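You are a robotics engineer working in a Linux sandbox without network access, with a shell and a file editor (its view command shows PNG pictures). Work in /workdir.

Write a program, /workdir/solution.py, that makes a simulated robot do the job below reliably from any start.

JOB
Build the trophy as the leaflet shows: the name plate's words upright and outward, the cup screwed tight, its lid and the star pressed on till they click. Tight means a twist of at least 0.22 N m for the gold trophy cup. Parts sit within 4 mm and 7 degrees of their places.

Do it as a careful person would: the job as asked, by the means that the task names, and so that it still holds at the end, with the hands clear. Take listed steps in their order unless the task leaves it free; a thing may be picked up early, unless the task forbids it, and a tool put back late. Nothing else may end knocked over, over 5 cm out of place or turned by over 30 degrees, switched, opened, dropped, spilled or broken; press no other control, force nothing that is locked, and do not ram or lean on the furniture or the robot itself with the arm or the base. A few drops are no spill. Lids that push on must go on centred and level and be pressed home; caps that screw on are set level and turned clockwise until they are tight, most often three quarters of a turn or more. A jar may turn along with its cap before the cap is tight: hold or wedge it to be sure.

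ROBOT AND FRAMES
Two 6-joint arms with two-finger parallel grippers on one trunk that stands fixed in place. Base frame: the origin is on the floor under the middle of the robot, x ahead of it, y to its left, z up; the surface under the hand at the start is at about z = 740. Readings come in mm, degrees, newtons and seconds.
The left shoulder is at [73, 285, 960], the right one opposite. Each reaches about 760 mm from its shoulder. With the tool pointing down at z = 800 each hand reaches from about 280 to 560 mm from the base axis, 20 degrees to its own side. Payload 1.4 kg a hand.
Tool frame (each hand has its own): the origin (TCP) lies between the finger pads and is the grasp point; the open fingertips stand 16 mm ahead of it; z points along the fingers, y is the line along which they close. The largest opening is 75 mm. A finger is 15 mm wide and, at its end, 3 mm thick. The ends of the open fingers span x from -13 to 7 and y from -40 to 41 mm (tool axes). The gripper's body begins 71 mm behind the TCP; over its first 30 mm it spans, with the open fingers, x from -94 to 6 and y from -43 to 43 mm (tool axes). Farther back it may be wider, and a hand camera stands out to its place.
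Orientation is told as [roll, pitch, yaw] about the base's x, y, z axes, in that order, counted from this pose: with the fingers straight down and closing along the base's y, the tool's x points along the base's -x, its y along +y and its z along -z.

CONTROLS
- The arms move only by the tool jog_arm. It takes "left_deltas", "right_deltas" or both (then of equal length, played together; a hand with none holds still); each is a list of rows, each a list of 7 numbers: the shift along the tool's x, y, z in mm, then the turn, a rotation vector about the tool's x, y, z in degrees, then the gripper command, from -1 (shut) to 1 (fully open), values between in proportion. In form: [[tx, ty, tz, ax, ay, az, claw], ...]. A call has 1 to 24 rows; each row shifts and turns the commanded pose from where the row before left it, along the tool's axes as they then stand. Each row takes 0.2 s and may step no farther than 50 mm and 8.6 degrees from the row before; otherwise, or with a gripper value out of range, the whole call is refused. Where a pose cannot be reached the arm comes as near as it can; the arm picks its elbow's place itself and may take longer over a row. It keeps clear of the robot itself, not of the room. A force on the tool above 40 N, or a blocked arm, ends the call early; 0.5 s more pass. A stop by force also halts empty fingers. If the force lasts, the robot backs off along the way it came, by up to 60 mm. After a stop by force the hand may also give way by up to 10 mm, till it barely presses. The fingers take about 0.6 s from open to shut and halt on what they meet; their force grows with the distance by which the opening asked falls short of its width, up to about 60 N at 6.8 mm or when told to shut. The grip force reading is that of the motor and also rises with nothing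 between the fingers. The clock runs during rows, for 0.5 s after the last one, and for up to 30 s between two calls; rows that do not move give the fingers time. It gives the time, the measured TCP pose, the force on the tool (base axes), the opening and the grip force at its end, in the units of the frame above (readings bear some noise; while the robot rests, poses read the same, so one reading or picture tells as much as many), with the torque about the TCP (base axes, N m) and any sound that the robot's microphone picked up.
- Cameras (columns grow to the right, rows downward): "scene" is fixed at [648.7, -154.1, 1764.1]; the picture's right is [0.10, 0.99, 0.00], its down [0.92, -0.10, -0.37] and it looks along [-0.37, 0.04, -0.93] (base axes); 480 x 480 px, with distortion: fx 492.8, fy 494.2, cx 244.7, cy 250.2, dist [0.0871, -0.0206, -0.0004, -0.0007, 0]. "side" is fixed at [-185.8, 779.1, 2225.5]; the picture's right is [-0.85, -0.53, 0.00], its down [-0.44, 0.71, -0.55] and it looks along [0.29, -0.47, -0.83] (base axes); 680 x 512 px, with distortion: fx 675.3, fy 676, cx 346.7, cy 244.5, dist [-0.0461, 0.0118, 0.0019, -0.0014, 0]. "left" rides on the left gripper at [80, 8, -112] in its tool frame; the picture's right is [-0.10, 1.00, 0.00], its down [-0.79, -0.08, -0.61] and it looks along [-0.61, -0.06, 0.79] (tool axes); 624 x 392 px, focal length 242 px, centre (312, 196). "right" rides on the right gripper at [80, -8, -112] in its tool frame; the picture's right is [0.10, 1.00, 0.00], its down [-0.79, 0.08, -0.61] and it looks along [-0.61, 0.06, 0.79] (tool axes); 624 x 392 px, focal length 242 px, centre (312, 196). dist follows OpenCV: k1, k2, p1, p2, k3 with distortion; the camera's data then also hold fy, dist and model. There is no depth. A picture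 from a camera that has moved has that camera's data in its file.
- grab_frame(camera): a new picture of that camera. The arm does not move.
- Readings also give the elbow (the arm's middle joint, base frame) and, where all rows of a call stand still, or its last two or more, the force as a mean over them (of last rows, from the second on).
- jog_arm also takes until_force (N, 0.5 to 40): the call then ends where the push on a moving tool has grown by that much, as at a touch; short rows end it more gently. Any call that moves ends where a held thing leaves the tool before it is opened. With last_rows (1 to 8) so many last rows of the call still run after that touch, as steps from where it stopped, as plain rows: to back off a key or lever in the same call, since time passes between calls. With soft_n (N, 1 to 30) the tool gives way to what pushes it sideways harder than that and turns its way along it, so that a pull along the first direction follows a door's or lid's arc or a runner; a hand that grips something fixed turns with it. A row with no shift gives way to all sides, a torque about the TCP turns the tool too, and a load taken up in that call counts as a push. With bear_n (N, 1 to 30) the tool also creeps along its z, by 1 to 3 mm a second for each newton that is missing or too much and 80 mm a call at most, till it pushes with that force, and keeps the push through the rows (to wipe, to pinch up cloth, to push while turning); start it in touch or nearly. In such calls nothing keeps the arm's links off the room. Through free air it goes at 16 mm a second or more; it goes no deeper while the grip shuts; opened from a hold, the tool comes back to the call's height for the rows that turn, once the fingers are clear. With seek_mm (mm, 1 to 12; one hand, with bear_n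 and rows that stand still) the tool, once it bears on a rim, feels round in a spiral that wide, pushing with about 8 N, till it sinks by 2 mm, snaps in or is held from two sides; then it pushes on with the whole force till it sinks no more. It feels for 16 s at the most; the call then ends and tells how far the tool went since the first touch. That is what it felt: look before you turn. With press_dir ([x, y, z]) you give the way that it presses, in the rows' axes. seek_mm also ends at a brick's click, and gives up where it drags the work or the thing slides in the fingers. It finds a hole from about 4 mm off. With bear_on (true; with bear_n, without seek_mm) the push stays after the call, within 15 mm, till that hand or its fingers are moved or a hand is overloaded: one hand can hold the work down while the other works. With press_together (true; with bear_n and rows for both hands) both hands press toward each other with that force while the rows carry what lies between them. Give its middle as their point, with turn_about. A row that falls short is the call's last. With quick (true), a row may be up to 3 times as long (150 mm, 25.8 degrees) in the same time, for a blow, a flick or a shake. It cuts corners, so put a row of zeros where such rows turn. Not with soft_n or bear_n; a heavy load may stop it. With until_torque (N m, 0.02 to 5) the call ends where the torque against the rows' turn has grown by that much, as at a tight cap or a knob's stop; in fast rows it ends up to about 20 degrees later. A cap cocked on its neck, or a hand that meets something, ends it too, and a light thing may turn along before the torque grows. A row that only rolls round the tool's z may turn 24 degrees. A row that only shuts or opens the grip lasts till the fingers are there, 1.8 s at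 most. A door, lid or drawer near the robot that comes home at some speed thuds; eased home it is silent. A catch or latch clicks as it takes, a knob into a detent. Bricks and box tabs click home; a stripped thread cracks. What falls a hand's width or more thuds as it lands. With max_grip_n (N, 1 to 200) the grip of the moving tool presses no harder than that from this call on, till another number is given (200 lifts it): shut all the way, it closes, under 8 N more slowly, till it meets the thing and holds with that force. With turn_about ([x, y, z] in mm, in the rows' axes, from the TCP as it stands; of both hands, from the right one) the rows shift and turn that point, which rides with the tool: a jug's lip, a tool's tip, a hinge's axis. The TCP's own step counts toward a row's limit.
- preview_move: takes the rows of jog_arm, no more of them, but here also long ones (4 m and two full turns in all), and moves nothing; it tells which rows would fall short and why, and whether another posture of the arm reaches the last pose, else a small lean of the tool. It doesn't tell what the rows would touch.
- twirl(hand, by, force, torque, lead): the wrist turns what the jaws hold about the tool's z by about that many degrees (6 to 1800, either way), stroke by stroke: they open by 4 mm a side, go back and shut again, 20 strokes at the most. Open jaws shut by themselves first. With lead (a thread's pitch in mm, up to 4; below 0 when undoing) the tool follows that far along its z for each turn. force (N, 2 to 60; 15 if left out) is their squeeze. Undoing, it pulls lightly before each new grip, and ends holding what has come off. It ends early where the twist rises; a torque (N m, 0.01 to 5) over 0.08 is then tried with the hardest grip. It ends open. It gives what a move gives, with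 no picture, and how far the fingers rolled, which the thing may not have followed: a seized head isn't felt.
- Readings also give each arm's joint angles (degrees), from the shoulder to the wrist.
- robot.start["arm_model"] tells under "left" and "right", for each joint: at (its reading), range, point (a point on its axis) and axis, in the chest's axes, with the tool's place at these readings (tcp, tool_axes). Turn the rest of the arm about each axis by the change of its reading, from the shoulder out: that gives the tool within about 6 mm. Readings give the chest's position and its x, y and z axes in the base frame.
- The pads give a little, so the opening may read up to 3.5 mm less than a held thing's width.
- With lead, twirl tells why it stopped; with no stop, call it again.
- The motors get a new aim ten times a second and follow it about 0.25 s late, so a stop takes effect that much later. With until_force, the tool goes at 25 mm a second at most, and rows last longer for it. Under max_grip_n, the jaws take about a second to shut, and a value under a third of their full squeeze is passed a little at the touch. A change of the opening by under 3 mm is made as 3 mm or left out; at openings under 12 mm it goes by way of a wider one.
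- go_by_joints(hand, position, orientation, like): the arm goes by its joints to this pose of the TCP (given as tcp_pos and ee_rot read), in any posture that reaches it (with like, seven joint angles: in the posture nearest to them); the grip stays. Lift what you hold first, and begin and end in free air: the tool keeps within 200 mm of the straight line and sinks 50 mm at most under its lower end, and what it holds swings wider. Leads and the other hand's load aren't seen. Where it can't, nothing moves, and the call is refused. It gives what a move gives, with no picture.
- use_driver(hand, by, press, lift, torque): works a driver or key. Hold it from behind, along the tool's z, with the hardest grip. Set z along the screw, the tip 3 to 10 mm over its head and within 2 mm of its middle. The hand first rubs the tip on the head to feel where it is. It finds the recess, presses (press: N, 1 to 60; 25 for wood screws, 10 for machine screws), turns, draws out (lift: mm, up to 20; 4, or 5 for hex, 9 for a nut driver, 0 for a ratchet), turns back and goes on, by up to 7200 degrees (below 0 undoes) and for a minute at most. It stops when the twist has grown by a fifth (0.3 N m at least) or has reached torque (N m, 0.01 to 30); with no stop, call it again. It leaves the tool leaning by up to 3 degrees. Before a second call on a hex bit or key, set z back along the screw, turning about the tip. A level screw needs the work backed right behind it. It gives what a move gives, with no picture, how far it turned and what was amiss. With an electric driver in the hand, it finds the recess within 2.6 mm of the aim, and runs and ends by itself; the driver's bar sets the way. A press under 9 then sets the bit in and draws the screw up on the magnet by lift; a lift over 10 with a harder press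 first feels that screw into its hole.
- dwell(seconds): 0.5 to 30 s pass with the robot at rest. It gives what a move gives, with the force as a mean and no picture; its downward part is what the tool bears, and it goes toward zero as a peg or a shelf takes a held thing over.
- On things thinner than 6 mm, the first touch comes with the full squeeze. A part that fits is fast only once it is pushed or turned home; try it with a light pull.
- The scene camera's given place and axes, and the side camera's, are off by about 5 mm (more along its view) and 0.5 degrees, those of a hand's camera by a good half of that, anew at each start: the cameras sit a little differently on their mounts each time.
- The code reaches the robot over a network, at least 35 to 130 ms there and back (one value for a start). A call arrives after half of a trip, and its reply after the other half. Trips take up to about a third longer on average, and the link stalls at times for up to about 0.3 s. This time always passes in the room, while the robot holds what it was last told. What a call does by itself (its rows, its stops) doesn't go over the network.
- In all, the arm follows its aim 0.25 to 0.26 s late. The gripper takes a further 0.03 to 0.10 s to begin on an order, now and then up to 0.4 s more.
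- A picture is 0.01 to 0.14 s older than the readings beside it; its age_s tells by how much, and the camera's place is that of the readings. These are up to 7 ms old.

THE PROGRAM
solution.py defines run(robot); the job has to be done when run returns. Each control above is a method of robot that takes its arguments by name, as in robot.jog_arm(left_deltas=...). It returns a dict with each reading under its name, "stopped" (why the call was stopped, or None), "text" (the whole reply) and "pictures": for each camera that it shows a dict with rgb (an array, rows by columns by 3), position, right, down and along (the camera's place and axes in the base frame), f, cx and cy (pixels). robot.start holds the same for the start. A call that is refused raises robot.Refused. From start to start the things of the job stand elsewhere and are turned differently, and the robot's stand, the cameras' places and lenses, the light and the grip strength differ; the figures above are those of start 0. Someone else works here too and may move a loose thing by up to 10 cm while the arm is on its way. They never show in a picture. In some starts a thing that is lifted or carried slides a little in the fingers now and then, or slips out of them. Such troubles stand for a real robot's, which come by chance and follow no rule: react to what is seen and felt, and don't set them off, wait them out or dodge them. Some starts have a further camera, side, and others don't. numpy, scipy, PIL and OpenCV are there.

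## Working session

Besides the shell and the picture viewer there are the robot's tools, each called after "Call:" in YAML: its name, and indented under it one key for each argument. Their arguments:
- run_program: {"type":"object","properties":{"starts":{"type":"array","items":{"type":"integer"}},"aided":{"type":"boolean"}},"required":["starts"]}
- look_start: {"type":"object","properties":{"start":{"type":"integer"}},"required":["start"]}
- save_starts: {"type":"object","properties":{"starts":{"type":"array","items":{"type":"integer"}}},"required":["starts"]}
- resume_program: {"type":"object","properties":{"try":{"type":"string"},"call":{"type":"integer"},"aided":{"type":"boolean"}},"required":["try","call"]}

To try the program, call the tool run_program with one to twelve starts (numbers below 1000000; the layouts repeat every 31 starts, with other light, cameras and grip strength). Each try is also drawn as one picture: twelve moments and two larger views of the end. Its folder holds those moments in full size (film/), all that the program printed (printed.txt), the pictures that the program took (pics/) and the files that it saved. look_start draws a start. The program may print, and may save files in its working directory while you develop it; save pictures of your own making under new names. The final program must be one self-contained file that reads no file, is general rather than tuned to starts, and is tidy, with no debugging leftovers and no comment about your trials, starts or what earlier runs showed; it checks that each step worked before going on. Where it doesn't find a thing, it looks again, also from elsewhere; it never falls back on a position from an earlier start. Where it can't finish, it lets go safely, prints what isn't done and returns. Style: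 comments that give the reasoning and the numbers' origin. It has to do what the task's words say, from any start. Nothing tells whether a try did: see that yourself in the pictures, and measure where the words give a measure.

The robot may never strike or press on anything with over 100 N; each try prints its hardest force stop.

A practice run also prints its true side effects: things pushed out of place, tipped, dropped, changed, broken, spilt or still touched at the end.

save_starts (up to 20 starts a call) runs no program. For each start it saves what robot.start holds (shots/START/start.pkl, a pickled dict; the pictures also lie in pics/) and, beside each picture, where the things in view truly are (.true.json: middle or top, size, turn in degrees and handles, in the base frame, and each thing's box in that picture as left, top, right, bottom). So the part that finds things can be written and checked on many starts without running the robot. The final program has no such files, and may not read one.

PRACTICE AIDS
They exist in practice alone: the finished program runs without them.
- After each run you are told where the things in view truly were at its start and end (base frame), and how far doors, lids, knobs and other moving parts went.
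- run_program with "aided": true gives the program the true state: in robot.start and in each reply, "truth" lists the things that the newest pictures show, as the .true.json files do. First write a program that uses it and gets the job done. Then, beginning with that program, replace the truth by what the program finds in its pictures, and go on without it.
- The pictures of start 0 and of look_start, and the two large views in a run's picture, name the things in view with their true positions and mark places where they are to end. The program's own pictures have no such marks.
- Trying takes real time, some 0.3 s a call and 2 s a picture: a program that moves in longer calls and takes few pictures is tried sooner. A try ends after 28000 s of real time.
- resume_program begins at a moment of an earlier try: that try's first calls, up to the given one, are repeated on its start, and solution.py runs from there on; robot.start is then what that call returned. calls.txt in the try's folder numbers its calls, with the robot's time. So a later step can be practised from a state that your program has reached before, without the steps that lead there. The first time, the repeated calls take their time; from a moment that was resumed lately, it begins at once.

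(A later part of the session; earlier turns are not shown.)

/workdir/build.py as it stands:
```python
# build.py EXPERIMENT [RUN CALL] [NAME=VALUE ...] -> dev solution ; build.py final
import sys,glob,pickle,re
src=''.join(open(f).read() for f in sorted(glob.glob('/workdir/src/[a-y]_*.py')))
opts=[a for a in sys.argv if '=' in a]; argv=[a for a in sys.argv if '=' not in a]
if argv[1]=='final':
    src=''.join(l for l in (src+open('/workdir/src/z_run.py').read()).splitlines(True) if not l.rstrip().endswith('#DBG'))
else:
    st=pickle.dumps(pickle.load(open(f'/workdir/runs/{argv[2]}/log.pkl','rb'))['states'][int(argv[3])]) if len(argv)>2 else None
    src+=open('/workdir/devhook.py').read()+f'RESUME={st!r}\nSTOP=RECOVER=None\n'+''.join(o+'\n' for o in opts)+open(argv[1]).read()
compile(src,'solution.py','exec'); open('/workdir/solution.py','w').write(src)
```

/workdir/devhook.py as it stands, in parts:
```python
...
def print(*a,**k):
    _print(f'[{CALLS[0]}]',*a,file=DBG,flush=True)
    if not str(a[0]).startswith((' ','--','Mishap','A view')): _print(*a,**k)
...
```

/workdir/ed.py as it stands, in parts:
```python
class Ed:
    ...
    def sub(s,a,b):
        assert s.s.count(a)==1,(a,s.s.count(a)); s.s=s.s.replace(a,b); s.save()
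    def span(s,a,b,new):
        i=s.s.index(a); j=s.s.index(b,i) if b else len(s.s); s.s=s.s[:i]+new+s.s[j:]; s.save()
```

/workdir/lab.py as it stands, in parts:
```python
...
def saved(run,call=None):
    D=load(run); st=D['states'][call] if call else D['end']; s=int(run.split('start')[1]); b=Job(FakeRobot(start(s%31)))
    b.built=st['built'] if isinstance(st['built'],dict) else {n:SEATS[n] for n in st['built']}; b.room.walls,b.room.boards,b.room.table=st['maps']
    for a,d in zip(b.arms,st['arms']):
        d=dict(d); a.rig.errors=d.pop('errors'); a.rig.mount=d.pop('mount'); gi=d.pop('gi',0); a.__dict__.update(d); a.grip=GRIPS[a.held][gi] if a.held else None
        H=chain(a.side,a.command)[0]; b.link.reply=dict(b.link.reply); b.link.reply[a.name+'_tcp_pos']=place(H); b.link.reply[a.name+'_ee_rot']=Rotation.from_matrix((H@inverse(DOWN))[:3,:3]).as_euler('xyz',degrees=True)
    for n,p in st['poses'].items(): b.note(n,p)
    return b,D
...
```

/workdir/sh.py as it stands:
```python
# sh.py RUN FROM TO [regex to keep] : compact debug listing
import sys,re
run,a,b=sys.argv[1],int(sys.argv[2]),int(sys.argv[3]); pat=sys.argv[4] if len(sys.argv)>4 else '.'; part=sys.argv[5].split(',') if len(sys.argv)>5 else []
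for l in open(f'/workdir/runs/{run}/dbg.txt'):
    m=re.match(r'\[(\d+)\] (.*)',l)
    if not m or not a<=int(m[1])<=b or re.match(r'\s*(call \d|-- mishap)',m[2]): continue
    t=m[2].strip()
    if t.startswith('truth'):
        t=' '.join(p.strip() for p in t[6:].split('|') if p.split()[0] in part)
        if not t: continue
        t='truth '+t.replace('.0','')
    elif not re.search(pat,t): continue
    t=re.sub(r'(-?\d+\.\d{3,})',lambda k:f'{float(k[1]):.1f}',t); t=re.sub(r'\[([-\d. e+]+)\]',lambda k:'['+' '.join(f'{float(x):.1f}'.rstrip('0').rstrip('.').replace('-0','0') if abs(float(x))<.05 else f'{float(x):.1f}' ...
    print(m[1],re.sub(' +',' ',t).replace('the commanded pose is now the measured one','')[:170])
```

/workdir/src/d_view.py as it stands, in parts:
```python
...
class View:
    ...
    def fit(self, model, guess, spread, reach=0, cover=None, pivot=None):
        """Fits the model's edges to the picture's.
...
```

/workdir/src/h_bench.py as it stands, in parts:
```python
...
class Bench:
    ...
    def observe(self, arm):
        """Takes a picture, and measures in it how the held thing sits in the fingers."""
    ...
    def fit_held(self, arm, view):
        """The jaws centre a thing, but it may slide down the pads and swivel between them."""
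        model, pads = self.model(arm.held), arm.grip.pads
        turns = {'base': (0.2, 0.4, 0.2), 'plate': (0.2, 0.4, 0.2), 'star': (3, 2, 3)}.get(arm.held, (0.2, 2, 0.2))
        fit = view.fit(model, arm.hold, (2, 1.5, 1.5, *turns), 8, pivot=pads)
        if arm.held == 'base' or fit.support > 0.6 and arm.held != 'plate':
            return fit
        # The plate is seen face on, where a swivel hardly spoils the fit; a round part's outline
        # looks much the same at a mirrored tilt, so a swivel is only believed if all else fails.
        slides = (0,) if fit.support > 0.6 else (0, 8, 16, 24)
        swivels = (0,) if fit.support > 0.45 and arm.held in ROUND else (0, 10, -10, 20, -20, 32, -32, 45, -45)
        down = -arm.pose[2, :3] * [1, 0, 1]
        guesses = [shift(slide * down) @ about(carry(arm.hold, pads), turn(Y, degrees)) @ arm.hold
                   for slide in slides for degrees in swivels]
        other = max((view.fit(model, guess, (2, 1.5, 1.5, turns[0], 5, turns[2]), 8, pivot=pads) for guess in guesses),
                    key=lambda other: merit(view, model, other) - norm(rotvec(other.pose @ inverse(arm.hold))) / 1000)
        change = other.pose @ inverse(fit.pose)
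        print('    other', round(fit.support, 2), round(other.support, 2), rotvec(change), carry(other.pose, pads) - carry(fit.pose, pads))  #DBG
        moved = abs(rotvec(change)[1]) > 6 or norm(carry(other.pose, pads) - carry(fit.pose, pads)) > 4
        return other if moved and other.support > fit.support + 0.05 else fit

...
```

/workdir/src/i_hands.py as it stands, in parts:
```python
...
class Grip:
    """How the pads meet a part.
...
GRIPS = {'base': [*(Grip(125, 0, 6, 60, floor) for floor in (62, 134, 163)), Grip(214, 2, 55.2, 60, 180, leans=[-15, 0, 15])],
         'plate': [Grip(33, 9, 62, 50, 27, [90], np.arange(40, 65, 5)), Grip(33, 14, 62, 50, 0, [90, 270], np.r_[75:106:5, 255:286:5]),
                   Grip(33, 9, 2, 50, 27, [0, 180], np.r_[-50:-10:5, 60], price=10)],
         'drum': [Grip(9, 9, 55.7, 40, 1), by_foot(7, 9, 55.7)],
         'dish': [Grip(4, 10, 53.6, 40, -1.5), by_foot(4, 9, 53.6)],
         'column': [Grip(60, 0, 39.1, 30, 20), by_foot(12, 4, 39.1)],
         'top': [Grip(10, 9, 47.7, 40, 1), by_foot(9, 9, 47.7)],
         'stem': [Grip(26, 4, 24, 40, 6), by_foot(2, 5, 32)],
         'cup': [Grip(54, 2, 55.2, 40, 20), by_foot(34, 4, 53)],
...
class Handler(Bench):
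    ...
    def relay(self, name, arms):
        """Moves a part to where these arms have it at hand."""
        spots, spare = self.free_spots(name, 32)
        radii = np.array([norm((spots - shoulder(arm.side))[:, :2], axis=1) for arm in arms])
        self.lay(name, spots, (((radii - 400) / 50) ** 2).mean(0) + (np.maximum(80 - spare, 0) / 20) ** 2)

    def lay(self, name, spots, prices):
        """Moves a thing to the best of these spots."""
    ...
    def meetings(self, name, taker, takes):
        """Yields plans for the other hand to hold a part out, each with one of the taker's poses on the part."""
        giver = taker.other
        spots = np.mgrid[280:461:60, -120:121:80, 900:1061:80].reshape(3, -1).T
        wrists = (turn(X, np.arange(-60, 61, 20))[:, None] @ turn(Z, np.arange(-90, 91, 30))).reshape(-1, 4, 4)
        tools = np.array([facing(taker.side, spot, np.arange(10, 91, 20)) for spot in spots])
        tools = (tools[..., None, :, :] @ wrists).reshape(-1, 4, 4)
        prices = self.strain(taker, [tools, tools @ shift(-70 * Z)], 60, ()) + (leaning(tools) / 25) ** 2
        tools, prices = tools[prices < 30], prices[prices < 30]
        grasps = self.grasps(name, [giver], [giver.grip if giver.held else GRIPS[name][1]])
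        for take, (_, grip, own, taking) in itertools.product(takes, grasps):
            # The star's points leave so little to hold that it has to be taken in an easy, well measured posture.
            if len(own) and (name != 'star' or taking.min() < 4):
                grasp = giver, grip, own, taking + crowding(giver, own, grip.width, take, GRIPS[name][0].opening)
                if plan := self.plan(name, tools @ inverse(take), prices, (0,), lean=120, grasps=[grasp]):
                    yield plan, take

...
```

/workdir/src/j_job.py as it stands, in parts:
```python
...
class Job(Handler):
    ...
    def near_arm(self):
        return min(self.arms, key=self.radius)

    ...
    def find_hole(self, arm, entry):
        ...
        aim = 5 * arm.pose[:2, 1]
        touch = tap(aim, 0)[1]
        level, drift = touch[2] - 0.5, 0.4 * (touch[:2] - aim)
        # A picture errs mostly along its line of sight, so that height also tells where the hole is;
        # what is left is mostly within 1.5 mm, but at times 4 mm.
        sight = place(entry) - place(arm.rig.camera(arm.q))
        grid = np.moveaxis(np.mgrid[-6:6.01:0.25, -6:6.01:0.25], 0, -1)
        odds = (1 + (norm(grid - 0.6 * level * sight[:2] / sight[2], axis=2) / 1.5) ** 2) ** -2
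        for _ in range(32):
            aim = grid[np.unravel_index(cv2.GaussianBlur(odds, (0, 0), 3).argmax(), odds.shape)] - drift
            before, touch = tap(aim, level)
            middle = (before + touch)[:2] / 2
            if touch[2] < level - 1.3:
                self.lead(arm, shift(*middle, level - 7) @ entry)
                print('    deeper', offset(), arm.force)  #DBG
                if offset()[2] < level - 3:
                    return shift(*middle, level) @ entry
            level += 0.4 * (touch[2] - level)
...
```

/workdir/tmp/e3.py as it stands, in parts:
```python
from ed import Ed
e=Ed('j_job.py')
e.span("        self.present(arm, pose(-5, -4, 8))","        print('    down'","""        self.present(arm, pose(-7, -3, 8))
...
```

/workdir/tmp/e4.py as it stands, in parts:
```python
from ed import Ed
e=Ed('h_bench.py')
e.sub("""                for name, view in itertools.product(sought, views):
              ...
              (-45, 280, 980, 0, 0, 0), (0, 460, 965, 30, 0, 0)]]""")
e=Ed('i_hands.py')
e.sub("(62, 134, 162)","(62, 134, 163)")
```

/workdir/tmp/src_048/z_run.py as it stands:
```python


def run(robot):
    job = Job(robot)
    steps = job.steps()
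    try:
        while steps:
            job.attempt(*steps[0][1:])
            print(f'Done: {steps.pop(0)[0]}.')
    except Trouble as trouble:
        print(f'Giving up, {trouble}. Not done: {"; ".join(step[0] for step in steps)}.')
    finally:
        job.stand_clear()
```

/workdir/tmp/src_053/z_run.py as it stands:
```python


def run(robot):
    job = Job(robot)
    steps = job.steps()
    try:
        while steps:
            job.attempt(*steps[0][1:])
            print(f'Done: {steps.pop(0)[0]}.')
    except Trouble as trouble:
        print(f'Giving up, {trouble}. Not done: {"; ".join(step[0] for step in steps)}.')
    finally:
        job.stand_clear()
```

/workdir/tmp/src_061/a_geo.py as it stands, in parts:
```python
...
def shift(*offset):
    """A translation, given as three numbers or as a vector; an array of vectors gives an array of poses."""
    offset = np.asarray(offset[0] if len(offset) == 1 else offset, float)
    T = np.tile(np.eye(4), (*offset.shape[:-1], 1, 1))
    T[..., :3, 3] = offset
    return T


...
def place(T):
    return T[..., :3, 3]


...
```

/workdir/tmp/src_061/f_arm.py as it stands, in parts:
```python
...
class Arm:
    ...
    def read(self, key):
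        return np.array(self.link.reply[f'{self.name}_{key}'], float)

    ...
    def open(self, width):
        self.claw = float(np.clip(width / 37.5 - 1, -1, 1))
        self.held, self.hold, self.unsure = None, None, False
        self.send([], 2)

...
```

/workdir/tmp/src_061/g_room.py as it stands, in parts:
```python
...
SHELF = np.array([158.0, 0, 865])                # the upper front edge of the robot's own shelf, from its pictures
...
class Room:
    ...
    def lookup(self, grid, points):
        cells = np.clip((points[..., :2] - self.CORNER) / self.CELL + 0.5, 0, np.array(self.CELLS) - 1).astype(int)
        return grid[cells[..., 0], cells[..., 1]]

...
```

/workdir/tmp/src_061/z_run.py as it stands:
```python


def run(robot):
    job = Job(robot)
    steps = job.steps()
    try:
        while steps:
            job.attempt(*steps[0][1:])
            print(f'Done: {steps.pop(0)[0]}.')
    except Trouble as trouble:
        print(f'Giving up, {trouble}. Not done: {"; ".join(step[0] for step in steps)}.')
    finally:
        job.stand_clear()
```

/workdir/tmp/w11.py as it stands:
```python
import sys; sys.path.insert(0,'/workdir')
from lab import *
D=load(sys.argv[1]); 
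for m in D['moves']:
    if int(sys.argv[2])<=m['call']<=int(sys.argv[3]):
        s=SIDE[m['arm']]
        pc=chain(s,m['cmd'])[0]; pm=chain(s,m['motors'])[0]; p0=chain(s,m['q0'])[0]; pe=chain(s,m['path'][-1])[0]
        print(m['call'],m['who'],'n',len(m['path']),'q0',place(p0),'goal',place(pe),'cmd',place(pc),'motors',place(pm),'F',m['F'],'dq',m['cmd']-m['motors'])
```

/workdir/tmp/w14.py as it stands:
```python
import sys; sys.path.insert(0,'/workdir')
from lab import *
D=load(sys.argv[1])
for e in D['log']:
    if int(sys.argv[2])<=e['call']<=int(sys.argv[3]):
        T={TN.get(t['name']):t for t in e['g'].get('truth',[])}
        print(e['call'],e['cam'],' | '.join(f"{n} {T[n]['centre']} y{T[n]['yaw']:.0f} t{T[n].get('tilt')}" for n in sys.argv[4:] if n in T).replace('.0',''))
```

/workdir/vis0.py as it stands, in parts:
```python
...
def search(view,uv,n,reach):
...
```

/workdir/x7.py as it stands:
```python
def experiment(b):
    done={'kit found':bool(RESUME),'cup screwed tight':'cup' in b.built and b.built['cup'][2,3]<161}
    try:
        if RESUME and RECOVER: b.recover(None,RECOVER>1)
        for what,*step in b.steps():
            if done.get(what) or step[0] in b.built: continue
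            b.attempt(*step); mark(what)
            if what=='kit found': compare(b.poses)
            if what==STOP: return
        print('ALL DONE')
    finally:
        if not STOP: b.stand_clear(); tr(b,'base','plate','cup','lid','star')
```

```bash
cd /workdir && python sh.py 065_start9 195 282 'tap|deeper|hold|bring|sight base' | cut -c1-100; echo; python sh.py 065_start11 318 385 'tap|deeper|hold|bring|sight base' | cut -c1-100; echo; python sh.py 065_start4 305 416 'tap|deeper|hold|bring|sight base|shut|lower' | cut -c1-100
```

```text
198 hold dish 0.84 [0 0 0.1] [-0.1 0 0] 51.6
198 sight base 0.83 0.74 [0.7 -0.1 -0.5] [-0.1 0.1 0.1]
201 tap [1.3 4.8] [1.2 5 4.8] [3.1 4.5 1.7] [-0.2 0.2 4.5]
205 tap [-1.7 0.4] [-1.6 0.3 6.8] [-0.6 0.1 1.8] [-5.2 0.7 12.9]
207 tap [-2.4 0.7] [-2.5 0.7 6.1] [-0.4 -0.6 2] [-0.3 0.4 1.5]
211 tap [-2.2 1.8] [-2.9 2.1 6.6] [-1.7 1.5 1.8] [-3.2 0.3 5]
213 tap [-1.2 1.4] [-1.1 1.4 6] [0 1.3 1.6] [-5.1 -0.2 6.7]
217 tap [-3.1 -0.1] [-4 0.2 4.1] [-0.9 0.3 1.7] [0.4 1.2 2.8]
220 tap [-2.9 -1.1] [-3.4 -1.1 5.4] [-1.1 -1.4 1.3] [-3 1.4 3.3]
224 tap [-0.8 0.2] [-0.2 -0.5 6.2] [0.5 -0.3 1.6] [-1.4 -0.2 3.6]
227 tap [-4.2 0.3] [-4.6 0.3 6] [-3 0.4 1.5] [-1.5 -0.1 2.8]
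231 tap [-1.9 2.4] [-2.6 2.6 5.7] [-0.9 2.1 1.6] [-2.5 -0.1 2.6]
233 tap [-0.2 1.2] [-0.3 1.4 6.5] [0.9 1.4 1.3] [-1.5 -0.9 0.9]
237 tap [-1.9 -1.7] [-1.9 -1.7 5.9] [-1.2 -2.3 1.2] [-2.8 0.6 6.5]
241 tap [-0.3 -1.2] [-0.5 -1.5 6.6] [1.4 -1.9 1.4] [-2.8 0.9 4.6]
244 tap [-3.5 -0.1] [-3.4 -0.1 6.8] [-1.5 0.1 1.2] [-2.1 0.6 7]
248 tap [0.1 0.5] [0.2 0.3 6.4] [1.4 0.6 1.4] [-0.6 0.2 1.3]
252 tap [-4.7 -1.4] [-5 -1.3 6.7] [-4 -1.7 0.9] [-1.2 0.7 5.6]
254 tap [-1.2 3.1] [-2 3.2 5.3] [-0.6 2.8 1.4] [-1.1 -0.8 0]
258 tap [-4.3 2.2] [-4.9 2.6 5.6] [-3 2.2 1.2] [-0.5 0.3 6.7]
262 tap [-3.6 -1.1] [-4.3 -0.6 6.2] [-3.5 -2 0.8] [-0.9 0.4 4.3]
266 tap [0.2 3.1] [0.2 2.9 4.8] [1.8 2.5 1.5] [-1 0.5 2.6]
270 tap [0.9 0] [1.9 -0.2 5.3] [2.7 -0.2 -0.7] [0.6 0.5 0.4]
271 deeper [2.4 0.2 -6.4] [0.5 -0.2 -0.7]
282 sight base 0.79 0.67 [2.3 -1 -0.7] [-0.2 0.2 0.2]

321 hold cup 0.88 [0.1 0 0] [0 0.1 0] 54.3
321 sight base 0.78 0.7 [-0.3 -0.3 1.1] [-0.2 0.2 0.3]
325 tap [-2.6 4.3] [-2.4 4.4 4.8] [-0.7 4.6 2.2] [1 0.4 3.6]
329 tap [-1.3 -0.4] [-2 -0.8 7] [-1.2 1.3 2.1] [-1.1 -0.4 5.1]
332 tap [-1.1 -1.1] [-1.6 -1.4 6.2] [-0.6 -0.2 1.9] [-0.2 -1.1 4.1]
334 tap [-0.5 -1.2] [-0.9 -1.2 5.8] [0.8 0.6 2.2] [-1.6 0.7 2.7]
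337 tap [-1 -2.3] [-1.1 -2.2 7.4] [0.2 -1.2 2] [-1 -0.3 4.1]
339 tap [-2.6 -2] [-3.3 -2.4 6.5] [-1.4 -1.1 1.6] [-0.2 0 2.4]
343 tap [-1.2 -0.5] [-0.7 -0.7 7.2] [0 -0.1 2.1] [-1.6 -1.3 0.7]
345 tap [-3.3 -0.6] [-3.2 -0.7 5.9] [-2.2 0.1 1.8] [-0.7 0.4 5]
349 tap [0.2 -1.8] [0.1 -1.4 6.4] [0.3 -1.4 1.8] [-2 -0.3 0.2]
353 tap [-1.1 0.6] [-0.6 0.8 7.2] [0 0.4 2] [-2.1 -1.1 2.8]
356 tap [0.9 -0.9] [1.4 -0.3 5.7] [1.1 -0.7 1.7] [-1.7 -0.7 2]
359 tap [-0.9 1.6] [-1.5 1.3 5.8] [0 2.3 1.9] [-1.9 0.3 3.7]
363 tap [-1.8 -3.2] [-1 -2.8 5.2] [0.6 -1.7 1.9] [-0.6 0 4.9]
367 tap [-3 -3.3] [-3.3 -3.8 5.7] [-1.1 -2.2 1.1] [1 1.2 2.3]
370 tap [-4 0.4] [-3.4 0.8 6.1] [-2.1 1.5 1.8] [-0.7 -0.4 3.3]
374 tap [0.2 0.1] [0.5 -0.3 6.3] [1.2 -0.6 1.9] [-1.5 -0.8 -0.3]
377 tap [0.1 1] [0.4 1.2 7] [1.8 1.2 1.6] [-0.4 -0.2 4.7]
381 tap [-4.5 -1.6] [-4 -1.4 6.5] [-2.2 -1.7 -1.6] [-0.2 0.7 -0.6]
382 deeper [-1.5 -1.2 -3.5] [0.5 -0.2 2.6]
385 sight base 0.76 0.68 [-0.1 0.4 0.9] [-0.2 0.1 -0.1]

306 shut stem 22.6 [1 0.3 2.5] [-0.7 -1.1 -0.5]
308 hold stem 0.8 [0.6 -0.1 -1.4] [0 -0.1 0] 22.6
312 hold stem 0.83 [1.5 0.2 -1.2] [0 0.9 0] 22.6
312 sight base 0.72 0.79 [1.3 -0.8 1.4] [0.1 0.2 1.3]
317 hold stem 0.83 [0.1 0 -0.3] [0 -0.2 0] 22.6
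317 sight base 0.69 0.7 [0.6 -0.4 1.4] [0.1 0.2 -0.3]
321 tap [-3.5 -3.6] [-3.7 -3.7 5.2] [-0.4 -3.3 1.1] [-0.5 0.1 0.6]
325 tap [-1.2 -0.1] [-1.1 -0.5 5.3] [0.5 1.5 0.9] [-1.5 0.4 0.6]
329 tap [-1.1 -1] [-1 -1.1 5.4] [0.4 -0.5 0.7] [-1 -0.4 3.7]
333 tap [-0.9 -0.6] [-0.7 -0.1 4.6] [1.5 -0.7 0.9] [-2.3 0.6 5.9]
337 tap [-2.8 -0.3] [-2.3 -0.4 5.4] [0.2 -0.5 1.7] [-0.9 -0.7 2.9]
340 tap [-2.9 0.8] [-2.9 0.9 5.3] [-0.8 -0.9 1.2] [-0.4 -1 1.7]
344 tap [-1.1 1.1] [-0.9 1 6.1] [-0.7 0.6 0.7] [-0.7 0.3 5.2]
347 tap [-0.1 1.2] [0.1 1.1 5.8] [1.6 1.2 0.8] [-1.2 0.1 4.2]
350 tap [-1.1 -1.7] [-1 -1.8 5.5] [0.1 -2.6 0.1] [0.5 -0.1 2.2]
354 tap [0.2 0.2] [0.3 -0.2 5.4] [1 -0.5 0.5] [-0.6 -0.5 4]
358 tap [-2.3 2.5] [-2.6 2.7 4.9] [-0.8 2.7 0.9] [-1.4 0.5 5.5]
362 tap [0.9 0.3] [0.6 0.8 4.7] [1.7 1.6 -0.1] [-2 0.6 4.5]
366 tap [0.6 -1.9] [0.9 -0.9 4.7] [1.4 -1.5 -0.2] [-0.5 -0.5 1.1]
370 tap [-3.1 -1.7] [-3.1 -1.4 4.9] [-1.6 -2.7 0.4] [-1.1 0.1 4.2]
374 tap [-3.2 1.1] [-3.4 0.7 4.2] [-2 1.1 0.9] [-3.3 -0.1 4.6]
377 tap [1.6 0.1] [1.3 0.1 5.2] [2.8 -1 -0.8] [0 0.7 2.3]
381 tap [-1.4 2.4] [-1.4 2.1 4.3] [-0.3 2.4 0.1] [-2.3 0.7 5.7]
385 tap [-3.4 -0.5] [-3.2 -0.1 4.8] [-4.3 0.6 -3.4] [-0.5 0.2 0.4]
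386 deeper [-4.2 1 -7.3] [-0.7 -0.2 0.6]
387 lower [0 0] 13.3 [-0.4 0.9 -13.5] [-0.8 1.6 1.5]
388 lower [0 0] 19.5 [-0.5 1.3 -19] [0.1 -0.2 1.8]
389 lower [0 0] 25.0 [1 3.5 -21.5] [-1.3 0.3 2.3]
391 lower [1.2 0] 26.4 [2 4.1 -23] [-2.8 0.9 5.4]
393 lower [0 1.2] 26.6 [2 4.6 -23.2] [-1.4 2.3 6.2]
395 lower [-1.2 0] 25.5 [-1.6 1.4 -23.5] [-0.9 0.7 0.6]
396 lower [-1.2 0] 29.5 [0.5 1.9 -24.6] [-3.4 1.3 7.2]
398 lower [0 -1.2] 28.8 [1.2 1.3 -25.1] [-3.2 2 6.6]
400 lower [2 0] 30.2 [3.5 3 -26.8] [-4.9 3.2 9.4]
402 lower [1 1.7] 31.6 [2.8 3 -27.3] [-3.2 0.7 7.1]
404 lower [-1 1.7] 31.1 [-1.6 2.9 -32.2] [-1.3 1.4 1.6]
407 sight base 0.63 0.69 [1.5 -1.4 1.7] [0.2 0.1 0.3]
410 sight base 0.72 0.65 [-0.6 -0.7 2] [0.1 0.3 -0.8]
412 sight base 0.74 0.67 [0.7 -0.7 2.6] [0.1 0.2 0.4]
414 sight base 0.68 0.61 [-0.5 -0.1 -0.7] [0.1 0 0.3]
416 sight base 0.66 0.6 [0.4 1.6 -0.9] [0.1 0.1 0.3]
```

```bash
cd /workdir && python sh.py 065_start4 196 222 '.' column | cut -c1-200; python tmp/w11.py 065_start4 214 219; python sh.py 065_start8 505 545 '.' lid | cut -c1-160; python tmp/w14.py 065_start8 505 545 lid
```

```text
197 shut column 38.0 [-0.9 -0.7 0.8] [-0.2 0.3 0.4]
199 hold column 0.69 [0.5 0.6 -0.7] [-0.3 0.4 0] 38.0
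202 hold column 0.72 [0.2 0.1 -0.6] [-0.2 -0.6 0] 38.0
208 sight column 0.72 0.77 [-0.2 0.9 2] [0 0.1 0]
208 bring column right 2.0 5 242
213 sight column 0.78 0.81 [-0.1 2.5 2.3] [0 0 0]
218 Mishap: the right arm stopped: right hand out of reach, approached as far as the arm can.
218 place_column>bring>fetch>line>_traced>follow>send
219 truth column [227, 67, 775] y-89 t0
214 nudge n 2 q0 [212.94  73.75 853.31] goal [208.95  74.58 850.15] cmd [206.05  74.19 845.31] motors [209.   74.3 849.3] F [-0.1 -0.7 -0.1] dq [ 0.11  0.58  0.08 -0.06 -0.58  0.31]
215 line n 3 q0 [209.51  74.11 849.4 ] goal [211.4   77.56 816.54] cmd [209.65  74.96 809.59] motors [211.6  75.8 816.5] F [-0.2  0.3  0.1] dq [ 0.41  0.68  0.56 -0.9   0.39 -0.48]
216 nudge n 1 q0 [212.21  75.63 816.66] goal [211.5   77.51 816.76] cmd [210.28  80.69 817.3 ] motors [211.8  78.  817.3] F [-1.   0.9 -0.2] dq [ 0.17  0.04 -0.04 -0.43 -0.49 -0.16]
218 line n 6 q0 [211.85  77.93 817.14] goal [211.75  77.96 803.5 ] cmd [211.1  76.4 810.9] motors [211.3  76.3 811.3] F [-0.5 -0.5  0.2] dq [ 0.03  0.04  0.03 -0.07  0.    0.03]
507 sight base 0.78 0.72 [2.7 -0.8 3.7] [0.2 0.3 0.2]
507 head 0.92 [-0.1 -0.3 0.5]
517 stack 0.62 [3.7 -0.4 2.6]
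517 foot [(34, 108), (124, 140), (214, 59), (304, 91)]
519 stack 0.77 [-0.1 -0.2 2.1]
519 foot [(34, 82), (124, 104), (214, 80), (304, 48)]
521 stack 0.65 [-0.6 -0.4 1.7]
521 foot [(34, 75), (124, 132), (214, 102), (304, 85)]
523 stack 0.7 [-2.3 -0.6 0.8]
523 foot [(34, 104), (116, 3), (124, 143), (214, 76), (304, 83)]
523 heading 124.5
524 move lid right 0.7 [440 -420 740] -15.0 20.0
528 sight lid 0.84 0.88 [-0.8 -0.8 -0.6] [-0.1 0 0]
536 shut lid 0.0 [6.9 -0.1 9.1] [-0.2 -0.9 0.6]
538 Mishap: the fingers did not close on the lid as they should.
538 fit_lid>bring>relay>lay>move>fetch>close_on
539 truth lid [605, -383, 755] y9 t0
507 right lid [614, -383, 755] y-8 t0
517 right lid [614, -383, 755] y-8 t0
519 right lid [614, -383, 755] y-8 t0
521 right lid [614, -383, 755] y-8 t0
523 right lid [614, -383, 755] y-8 t0
524 scene lid [614, -383, 755] y-8 t0
528 right lid [614, -383, 755] y-8 t0
539 scene lid [605, -383, 755] y9 t0
```

```bash
cd /workdir && python tmp/w11.py 065_start8 526 537 | cut -c1-220; grep -h "shut " runs/06[15]_*/dbg.txt | python3 -c "
import sys,re,collections,numpy as np
D=collections.defaultdict(list)
for l in sys.stdin:
    m=re.search(r'shut (\w+) ([\d.]+) \[([^\]]+)\]',l)
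    if m: D[m[1]].append([float(m[2])]+[float(x) for x in m[3].split()])
for k,v in D.items():
    v=np.array(v); print(k,len(v),'z',np.percentile(v[:,3],[0,25,50,75,90,100]).round(1),'xy',np.percentile(np.hypot(v[:,1],v[:,2]),[50,90,100]).round(1))
"
```

```text
527 swing n 19 q0 [437.12 -16.6  891.17] goal [ 600.34 -383.65  812.84] cmd [ 599.74 -384.95  806.71] motors [ 601.5 -383.1  812. ] F [-1.8 -0.4  0.3] dq [-0.23 -0.4   2.03 -1.81  0.1   0.52]
529 nudge n 2 q0 [ 601.7  -382.18  812.18] goal [ 599.58 -384.28  811.79] cmd [ 595.19 -386.41  811.48] motors [ 599.8 -384.8  813.4] F [-1.8 -0.1  0.4] dq [ 0.03 -0.83  1.96 -0.75  0.92  0.12]
530 line n 2 q0 [ 599.95 -384.2   813.59] goal [ 609.96 -384.45  792.16] cmd [ 610.03 -382.38  786.1 ] motors [ 611.3 -383.5  791.9] F [0.4 0.1 0.5] dq [-0.01 -0.36  2.08 -1.89 -0.26  0.3 ]
531 nudge n 1 q0 [ 611.19 -384.64  792.08] goal [ 611.2  -384.49  792.08] cmd [ 609.97 -382.73  792.81] motors [ 613.2 -383.5  795.3] F [-2.9  0.5  0. ] dq [ 0.07 -1.    2.52 -1.47  0.21  0.22]
532 nudge n 2 q0 [ 613.09 -384.6   795.49] goal [ 610.02 -384.45  792.16] cmd [ 603.96 -382.73  783.58] motors [ 611.1 -383.8  789.4] F [ 0.4 -0.2 -0.5] dq [ 0.11 -0.71  2.54 -0.74  0.33 -0.24]
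533 line n 6 q0 [ 611.01 -384.76  789.59] goal [ 611.74 -384.47  779.49] cmd [ 607.79 -380.6   770.19] motors [ 611.  -382.5  775.2] F [-0.4  0.3  0.6] dq [ 0.14 -0.3   1.68 -1.03 -0.02  0.01]
534 nudge n 2 q0 [ 610.74 -383.79  775.01] goal [ 612.17 -384.39  779.32] cmd [ 614.34 -383.61  790.28] motors [ 614.4 -383.6  782.2] F [-1.3 -0.3 -1.1] dq [ 0.1  -2.07  2.42 -1.39  0.26 -0.35]
535 shut n 1 q0 [ 614.16 -384.72  782.01] goal [ 614.16 -384.72  782.01] cmd [ 613.46 -383.36  784.  ] motors [ 617.8 -384.   788. ] F [-1.8  0.4  1.2] dq [ 0.1  -0.78  2.37 -1.21  0.33 -0.03]
base 26 z [-3.1 -0.7  0.1  0.8  1.2  3.4] xy [1.  1.5 2.2]
plate 27 z [-1.8 -0.7 -0.2  1.   2.1  2.4] xy [0.9 1.5 1.9]
drum 24 z [-0.7  0.1  0.9  2.5  3.2  5.4] xy [1.4 2.3 5.4]
dish 22 z [1.4 2.4 2.8 3.4 3.9 4.5] xy [0.9 1.9 2.9]
column 33 z [-3.3  0.1  0.8  1.3  2.4  3. ] xy [1.  2.3 3.4]
top 23 z [-2.1 -0.5  0.7  1.2  2.5  3.2] xy [0.9 1.9 2.6]
stem 25 z [-4.  -0.3  0.6  1.1  2.2  4.5] xy [1.3 2.7 3.3]
cup 26 z [-1.6  0.2  0.6  1.3  2.1  5. ] xy [0.8 1.4 1.7]
lid 26 z [-1.6 -0.7  0.1  1.   2.5  9.1] xy [1.1 2.8 6.9]
star 43 z [-2.1 -0.1  2.9  4.5  5.1 10.6] xy [1.1 2.4 4.3]
```

```bash
cd /workdir && cp -r src tmp/src_069 && cat > tmp/e1.py <<'EOF'
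from ed import Ed
e=Ed('h_bench.py')
e.span("        if arm.held == 'base' or fit.support > 0.6 and arm.held != 'plate':","        down = -arm.pose","""        if arm.held == 'base' or fit.support > 0.6:
            return fit
        # An outline looks much the same at another tilt, so a sudden swivel is only believed if all else fails.
        swivels = (0,) if fit.support > 0.45 and arm.held != 'star' else (0, 10, -10, 20, -20, 32, -32, 45, -45)
""")
e.sub("for slide in slides for degrees in swivels]","for slide in (0, 8, 16, 24) for degrees in swivels]")
e.sub("""(2, 1.5, 1.5, turns[0], 5, turns[2]), 8, pivot=pads) for guess in guesses),""","""spread, 8, pivot=pads) for guess in guesses),""")
e.sub("""        guesses = [shift(slide""","""        spread = (2, 1.5, 1.5, turns[0], 5 if len(swivels) > 1 else turns[1], turns[2])
        guesses = [shift(slide""")
e=Ed('i_hands.py')
e.sub("'stem': [Grip(26, 4, 24, 40, 6)","'stem': [Grip(26, 4, 24, 60, 6)")
e.sub("""        spots = np.mgrid[280:461:60, -120:121:80, 900:1061:80].reshape(3, -1).T
""","""        spots = np.mgrid[280:521:60, -120:121:80, 900:1061:80].reshape(3, -1).T
""")
e.sub("""        tools, prices = tools[prices < 30], prices[prices < 30]
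""","""        # A part is passed well inside the table's edge, so that it would stay within reach if it fell.
        prices += np.minimum(np.maximum(130 - self.room.lookup(self.room.table, place(tools)), 0) / 30, 4) ** 2
        tools, prices = tools[prices < 40], prices[prices < 40]
""")
e.sub("""        self.lay(name, spots, (((radii - 400) / 50) ** 2).mean(0) + (np.maximum(80 - spare, 0) / 20) ** 2)
""","""        spare = np.minimum(spare, spots[:, 0] - SHELF[0] - 32)
        self.lay(name, spots, (((radii - 400) / 50) ** 2).mean(0) + (np.maximum(80 - spare, 0) / 20) ** 2)
""")
e=Ed('j_job.py')
e.sub("""        for _ in range(32):
            aim = grid""","""        for misses in range(32):
            if misses > 1:
                self.observe(arm)               # each tap may swivel the part a little between the pads
            aim = grid""")
EOF
PYTHONPATH=. python tmp/e1.py && python - <<'EOF'
import sys; sys.path.insert(0,'/workdir')
from lab import *
import glob,re
# re-plan the star's hand-over in saved states
for run in sorted(glob.glob('/workdir/runs/06[15]_start*')):
    run=run.split('/')[-1]
    txt=open(f'/workdir/runs/{run}/dbg.txt').read()
    m=re.search(r'-- lid pressed on call (\d+)',txt)
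    if not m: continue
    b,D=saved(run,int(m[1])); old=re.findall(r'pass ([\d.]+) \[([^\]]+)\]',txt[m.end():])
    grip=GRIPS['star'][0]; t=time.time()
    opts=list(b.meetings('star',b.near_arm(),grip.tools))
    o=np.array(old[0][1].split(),float) if old else None
    print(run,'old',old[:1],b.room.lookup(b.room.table,o).round() if old else None,'new',[(round(p.cost,1),place(p.target).round(),b.room.lookup(b.room.table,place(p.target)).round()) for p,_ in opts],round(time.time()-t,1))
EOF
```

```text
061_start0 old [('17.1', '294.84 148.33 875.91')] 176.0 new [(np.float64(17.1), array([295., 148., 876.]), np.float32(176.0))] 0.9
061_start12 old [('18.5', ' 295.01  -10.49 1037.49')] 140.0 new [(np.float64(18.6), array([ 295.,  -10., 1037.]), np.float32(140.0))] 0.9
061_start13 old [('15.5', '294.84 148.33 875.91')] 30.0 new [] 0.8
061_start15 old [('14.5', '294.84 148.33 875.91')] 30.0 new [] 0.8
061_start26 old [('25.1', '290.12 139.32 866.43')] 30.0 new [(np.float64(26.6), array([470., 142., 868.]), np.float32(210.0))] 0.8
061_start28 old [('15.5', ' 294.84 -148.33  875.91')] 120.0 new [(np.float64(16.1), array([ 295., -148.,  876.]), np.float32(120.0))] 0.9
061_start29 old [('16.5', '294.84 148.33 875.91')] 30.0 new [] 0.8
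061_start30 old [('15.7', '294.84 148.33 875.91')] -30.0 new [(np.float64(18.5), array([539., 147., 877.]), np.float32(230.0))] 0.9
061_start7 old [('16.5', '294.84 148.33 875.91')] -70.0 new [(np.float64(18.9), array([539., 147., 877.]), np.float32(112.0))] 1.0
065_start1 old [('18.3', ' 295.01  -10.49 1037.49')] 170.0 new [(np.float64(18.3), array([ 295.,  -10., 1037.]), np.float32(170.0))] 0.9
065_start10 old [('17.9', ' 295.01  -10.49 1037.49')] -30.0 new [(np.float64(20.8), array([462., -19., 866.]), np.float32(140.0))] 1.0
065_start11 old [('18.1', ' 295.01  -10.49 1037.49')] 126.0 new [] 0.8
065_start2 old [('24.9', ' 282.48   -5.91 1039.16')] 120.0 new [(np.float64(25.1), array([ 282.,   -6., 1039.]), np.float32(120.0))] 0.9
065_start3 old [('16.1', '345.64 152.06 876.7 ')] 30.0 new [(np.float64(17.4), array([477., 149., 957.]), np.float32(160.0))] 0.8
065_start5 old [('15.0', '294.84 148.33 875.91')] 30.0 new [(np.float64(17.7), array([425., 142., 877.]), np.float32(170.0))] 0.8
065_start6 old [('18.0', ' 295.01   10.49 1037.49')] 90.0 new [(np.float64(19.0), array([338.,  19., 946.]), np.float32(130.0))] 0.8
065_start8 old [('14.7', '294.84 148.33 875.91')] 90.0 new [] 0.7
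065_start9 old [('14.3', '294.84 148.33 875.91')] -40.0 new [(np.float64(17.0), array([539., 147., 877.]), np.float32(220.0))] 0.8
```

```bash
cd /workdir && python build.py x7.py
```

```text
(no output)
```

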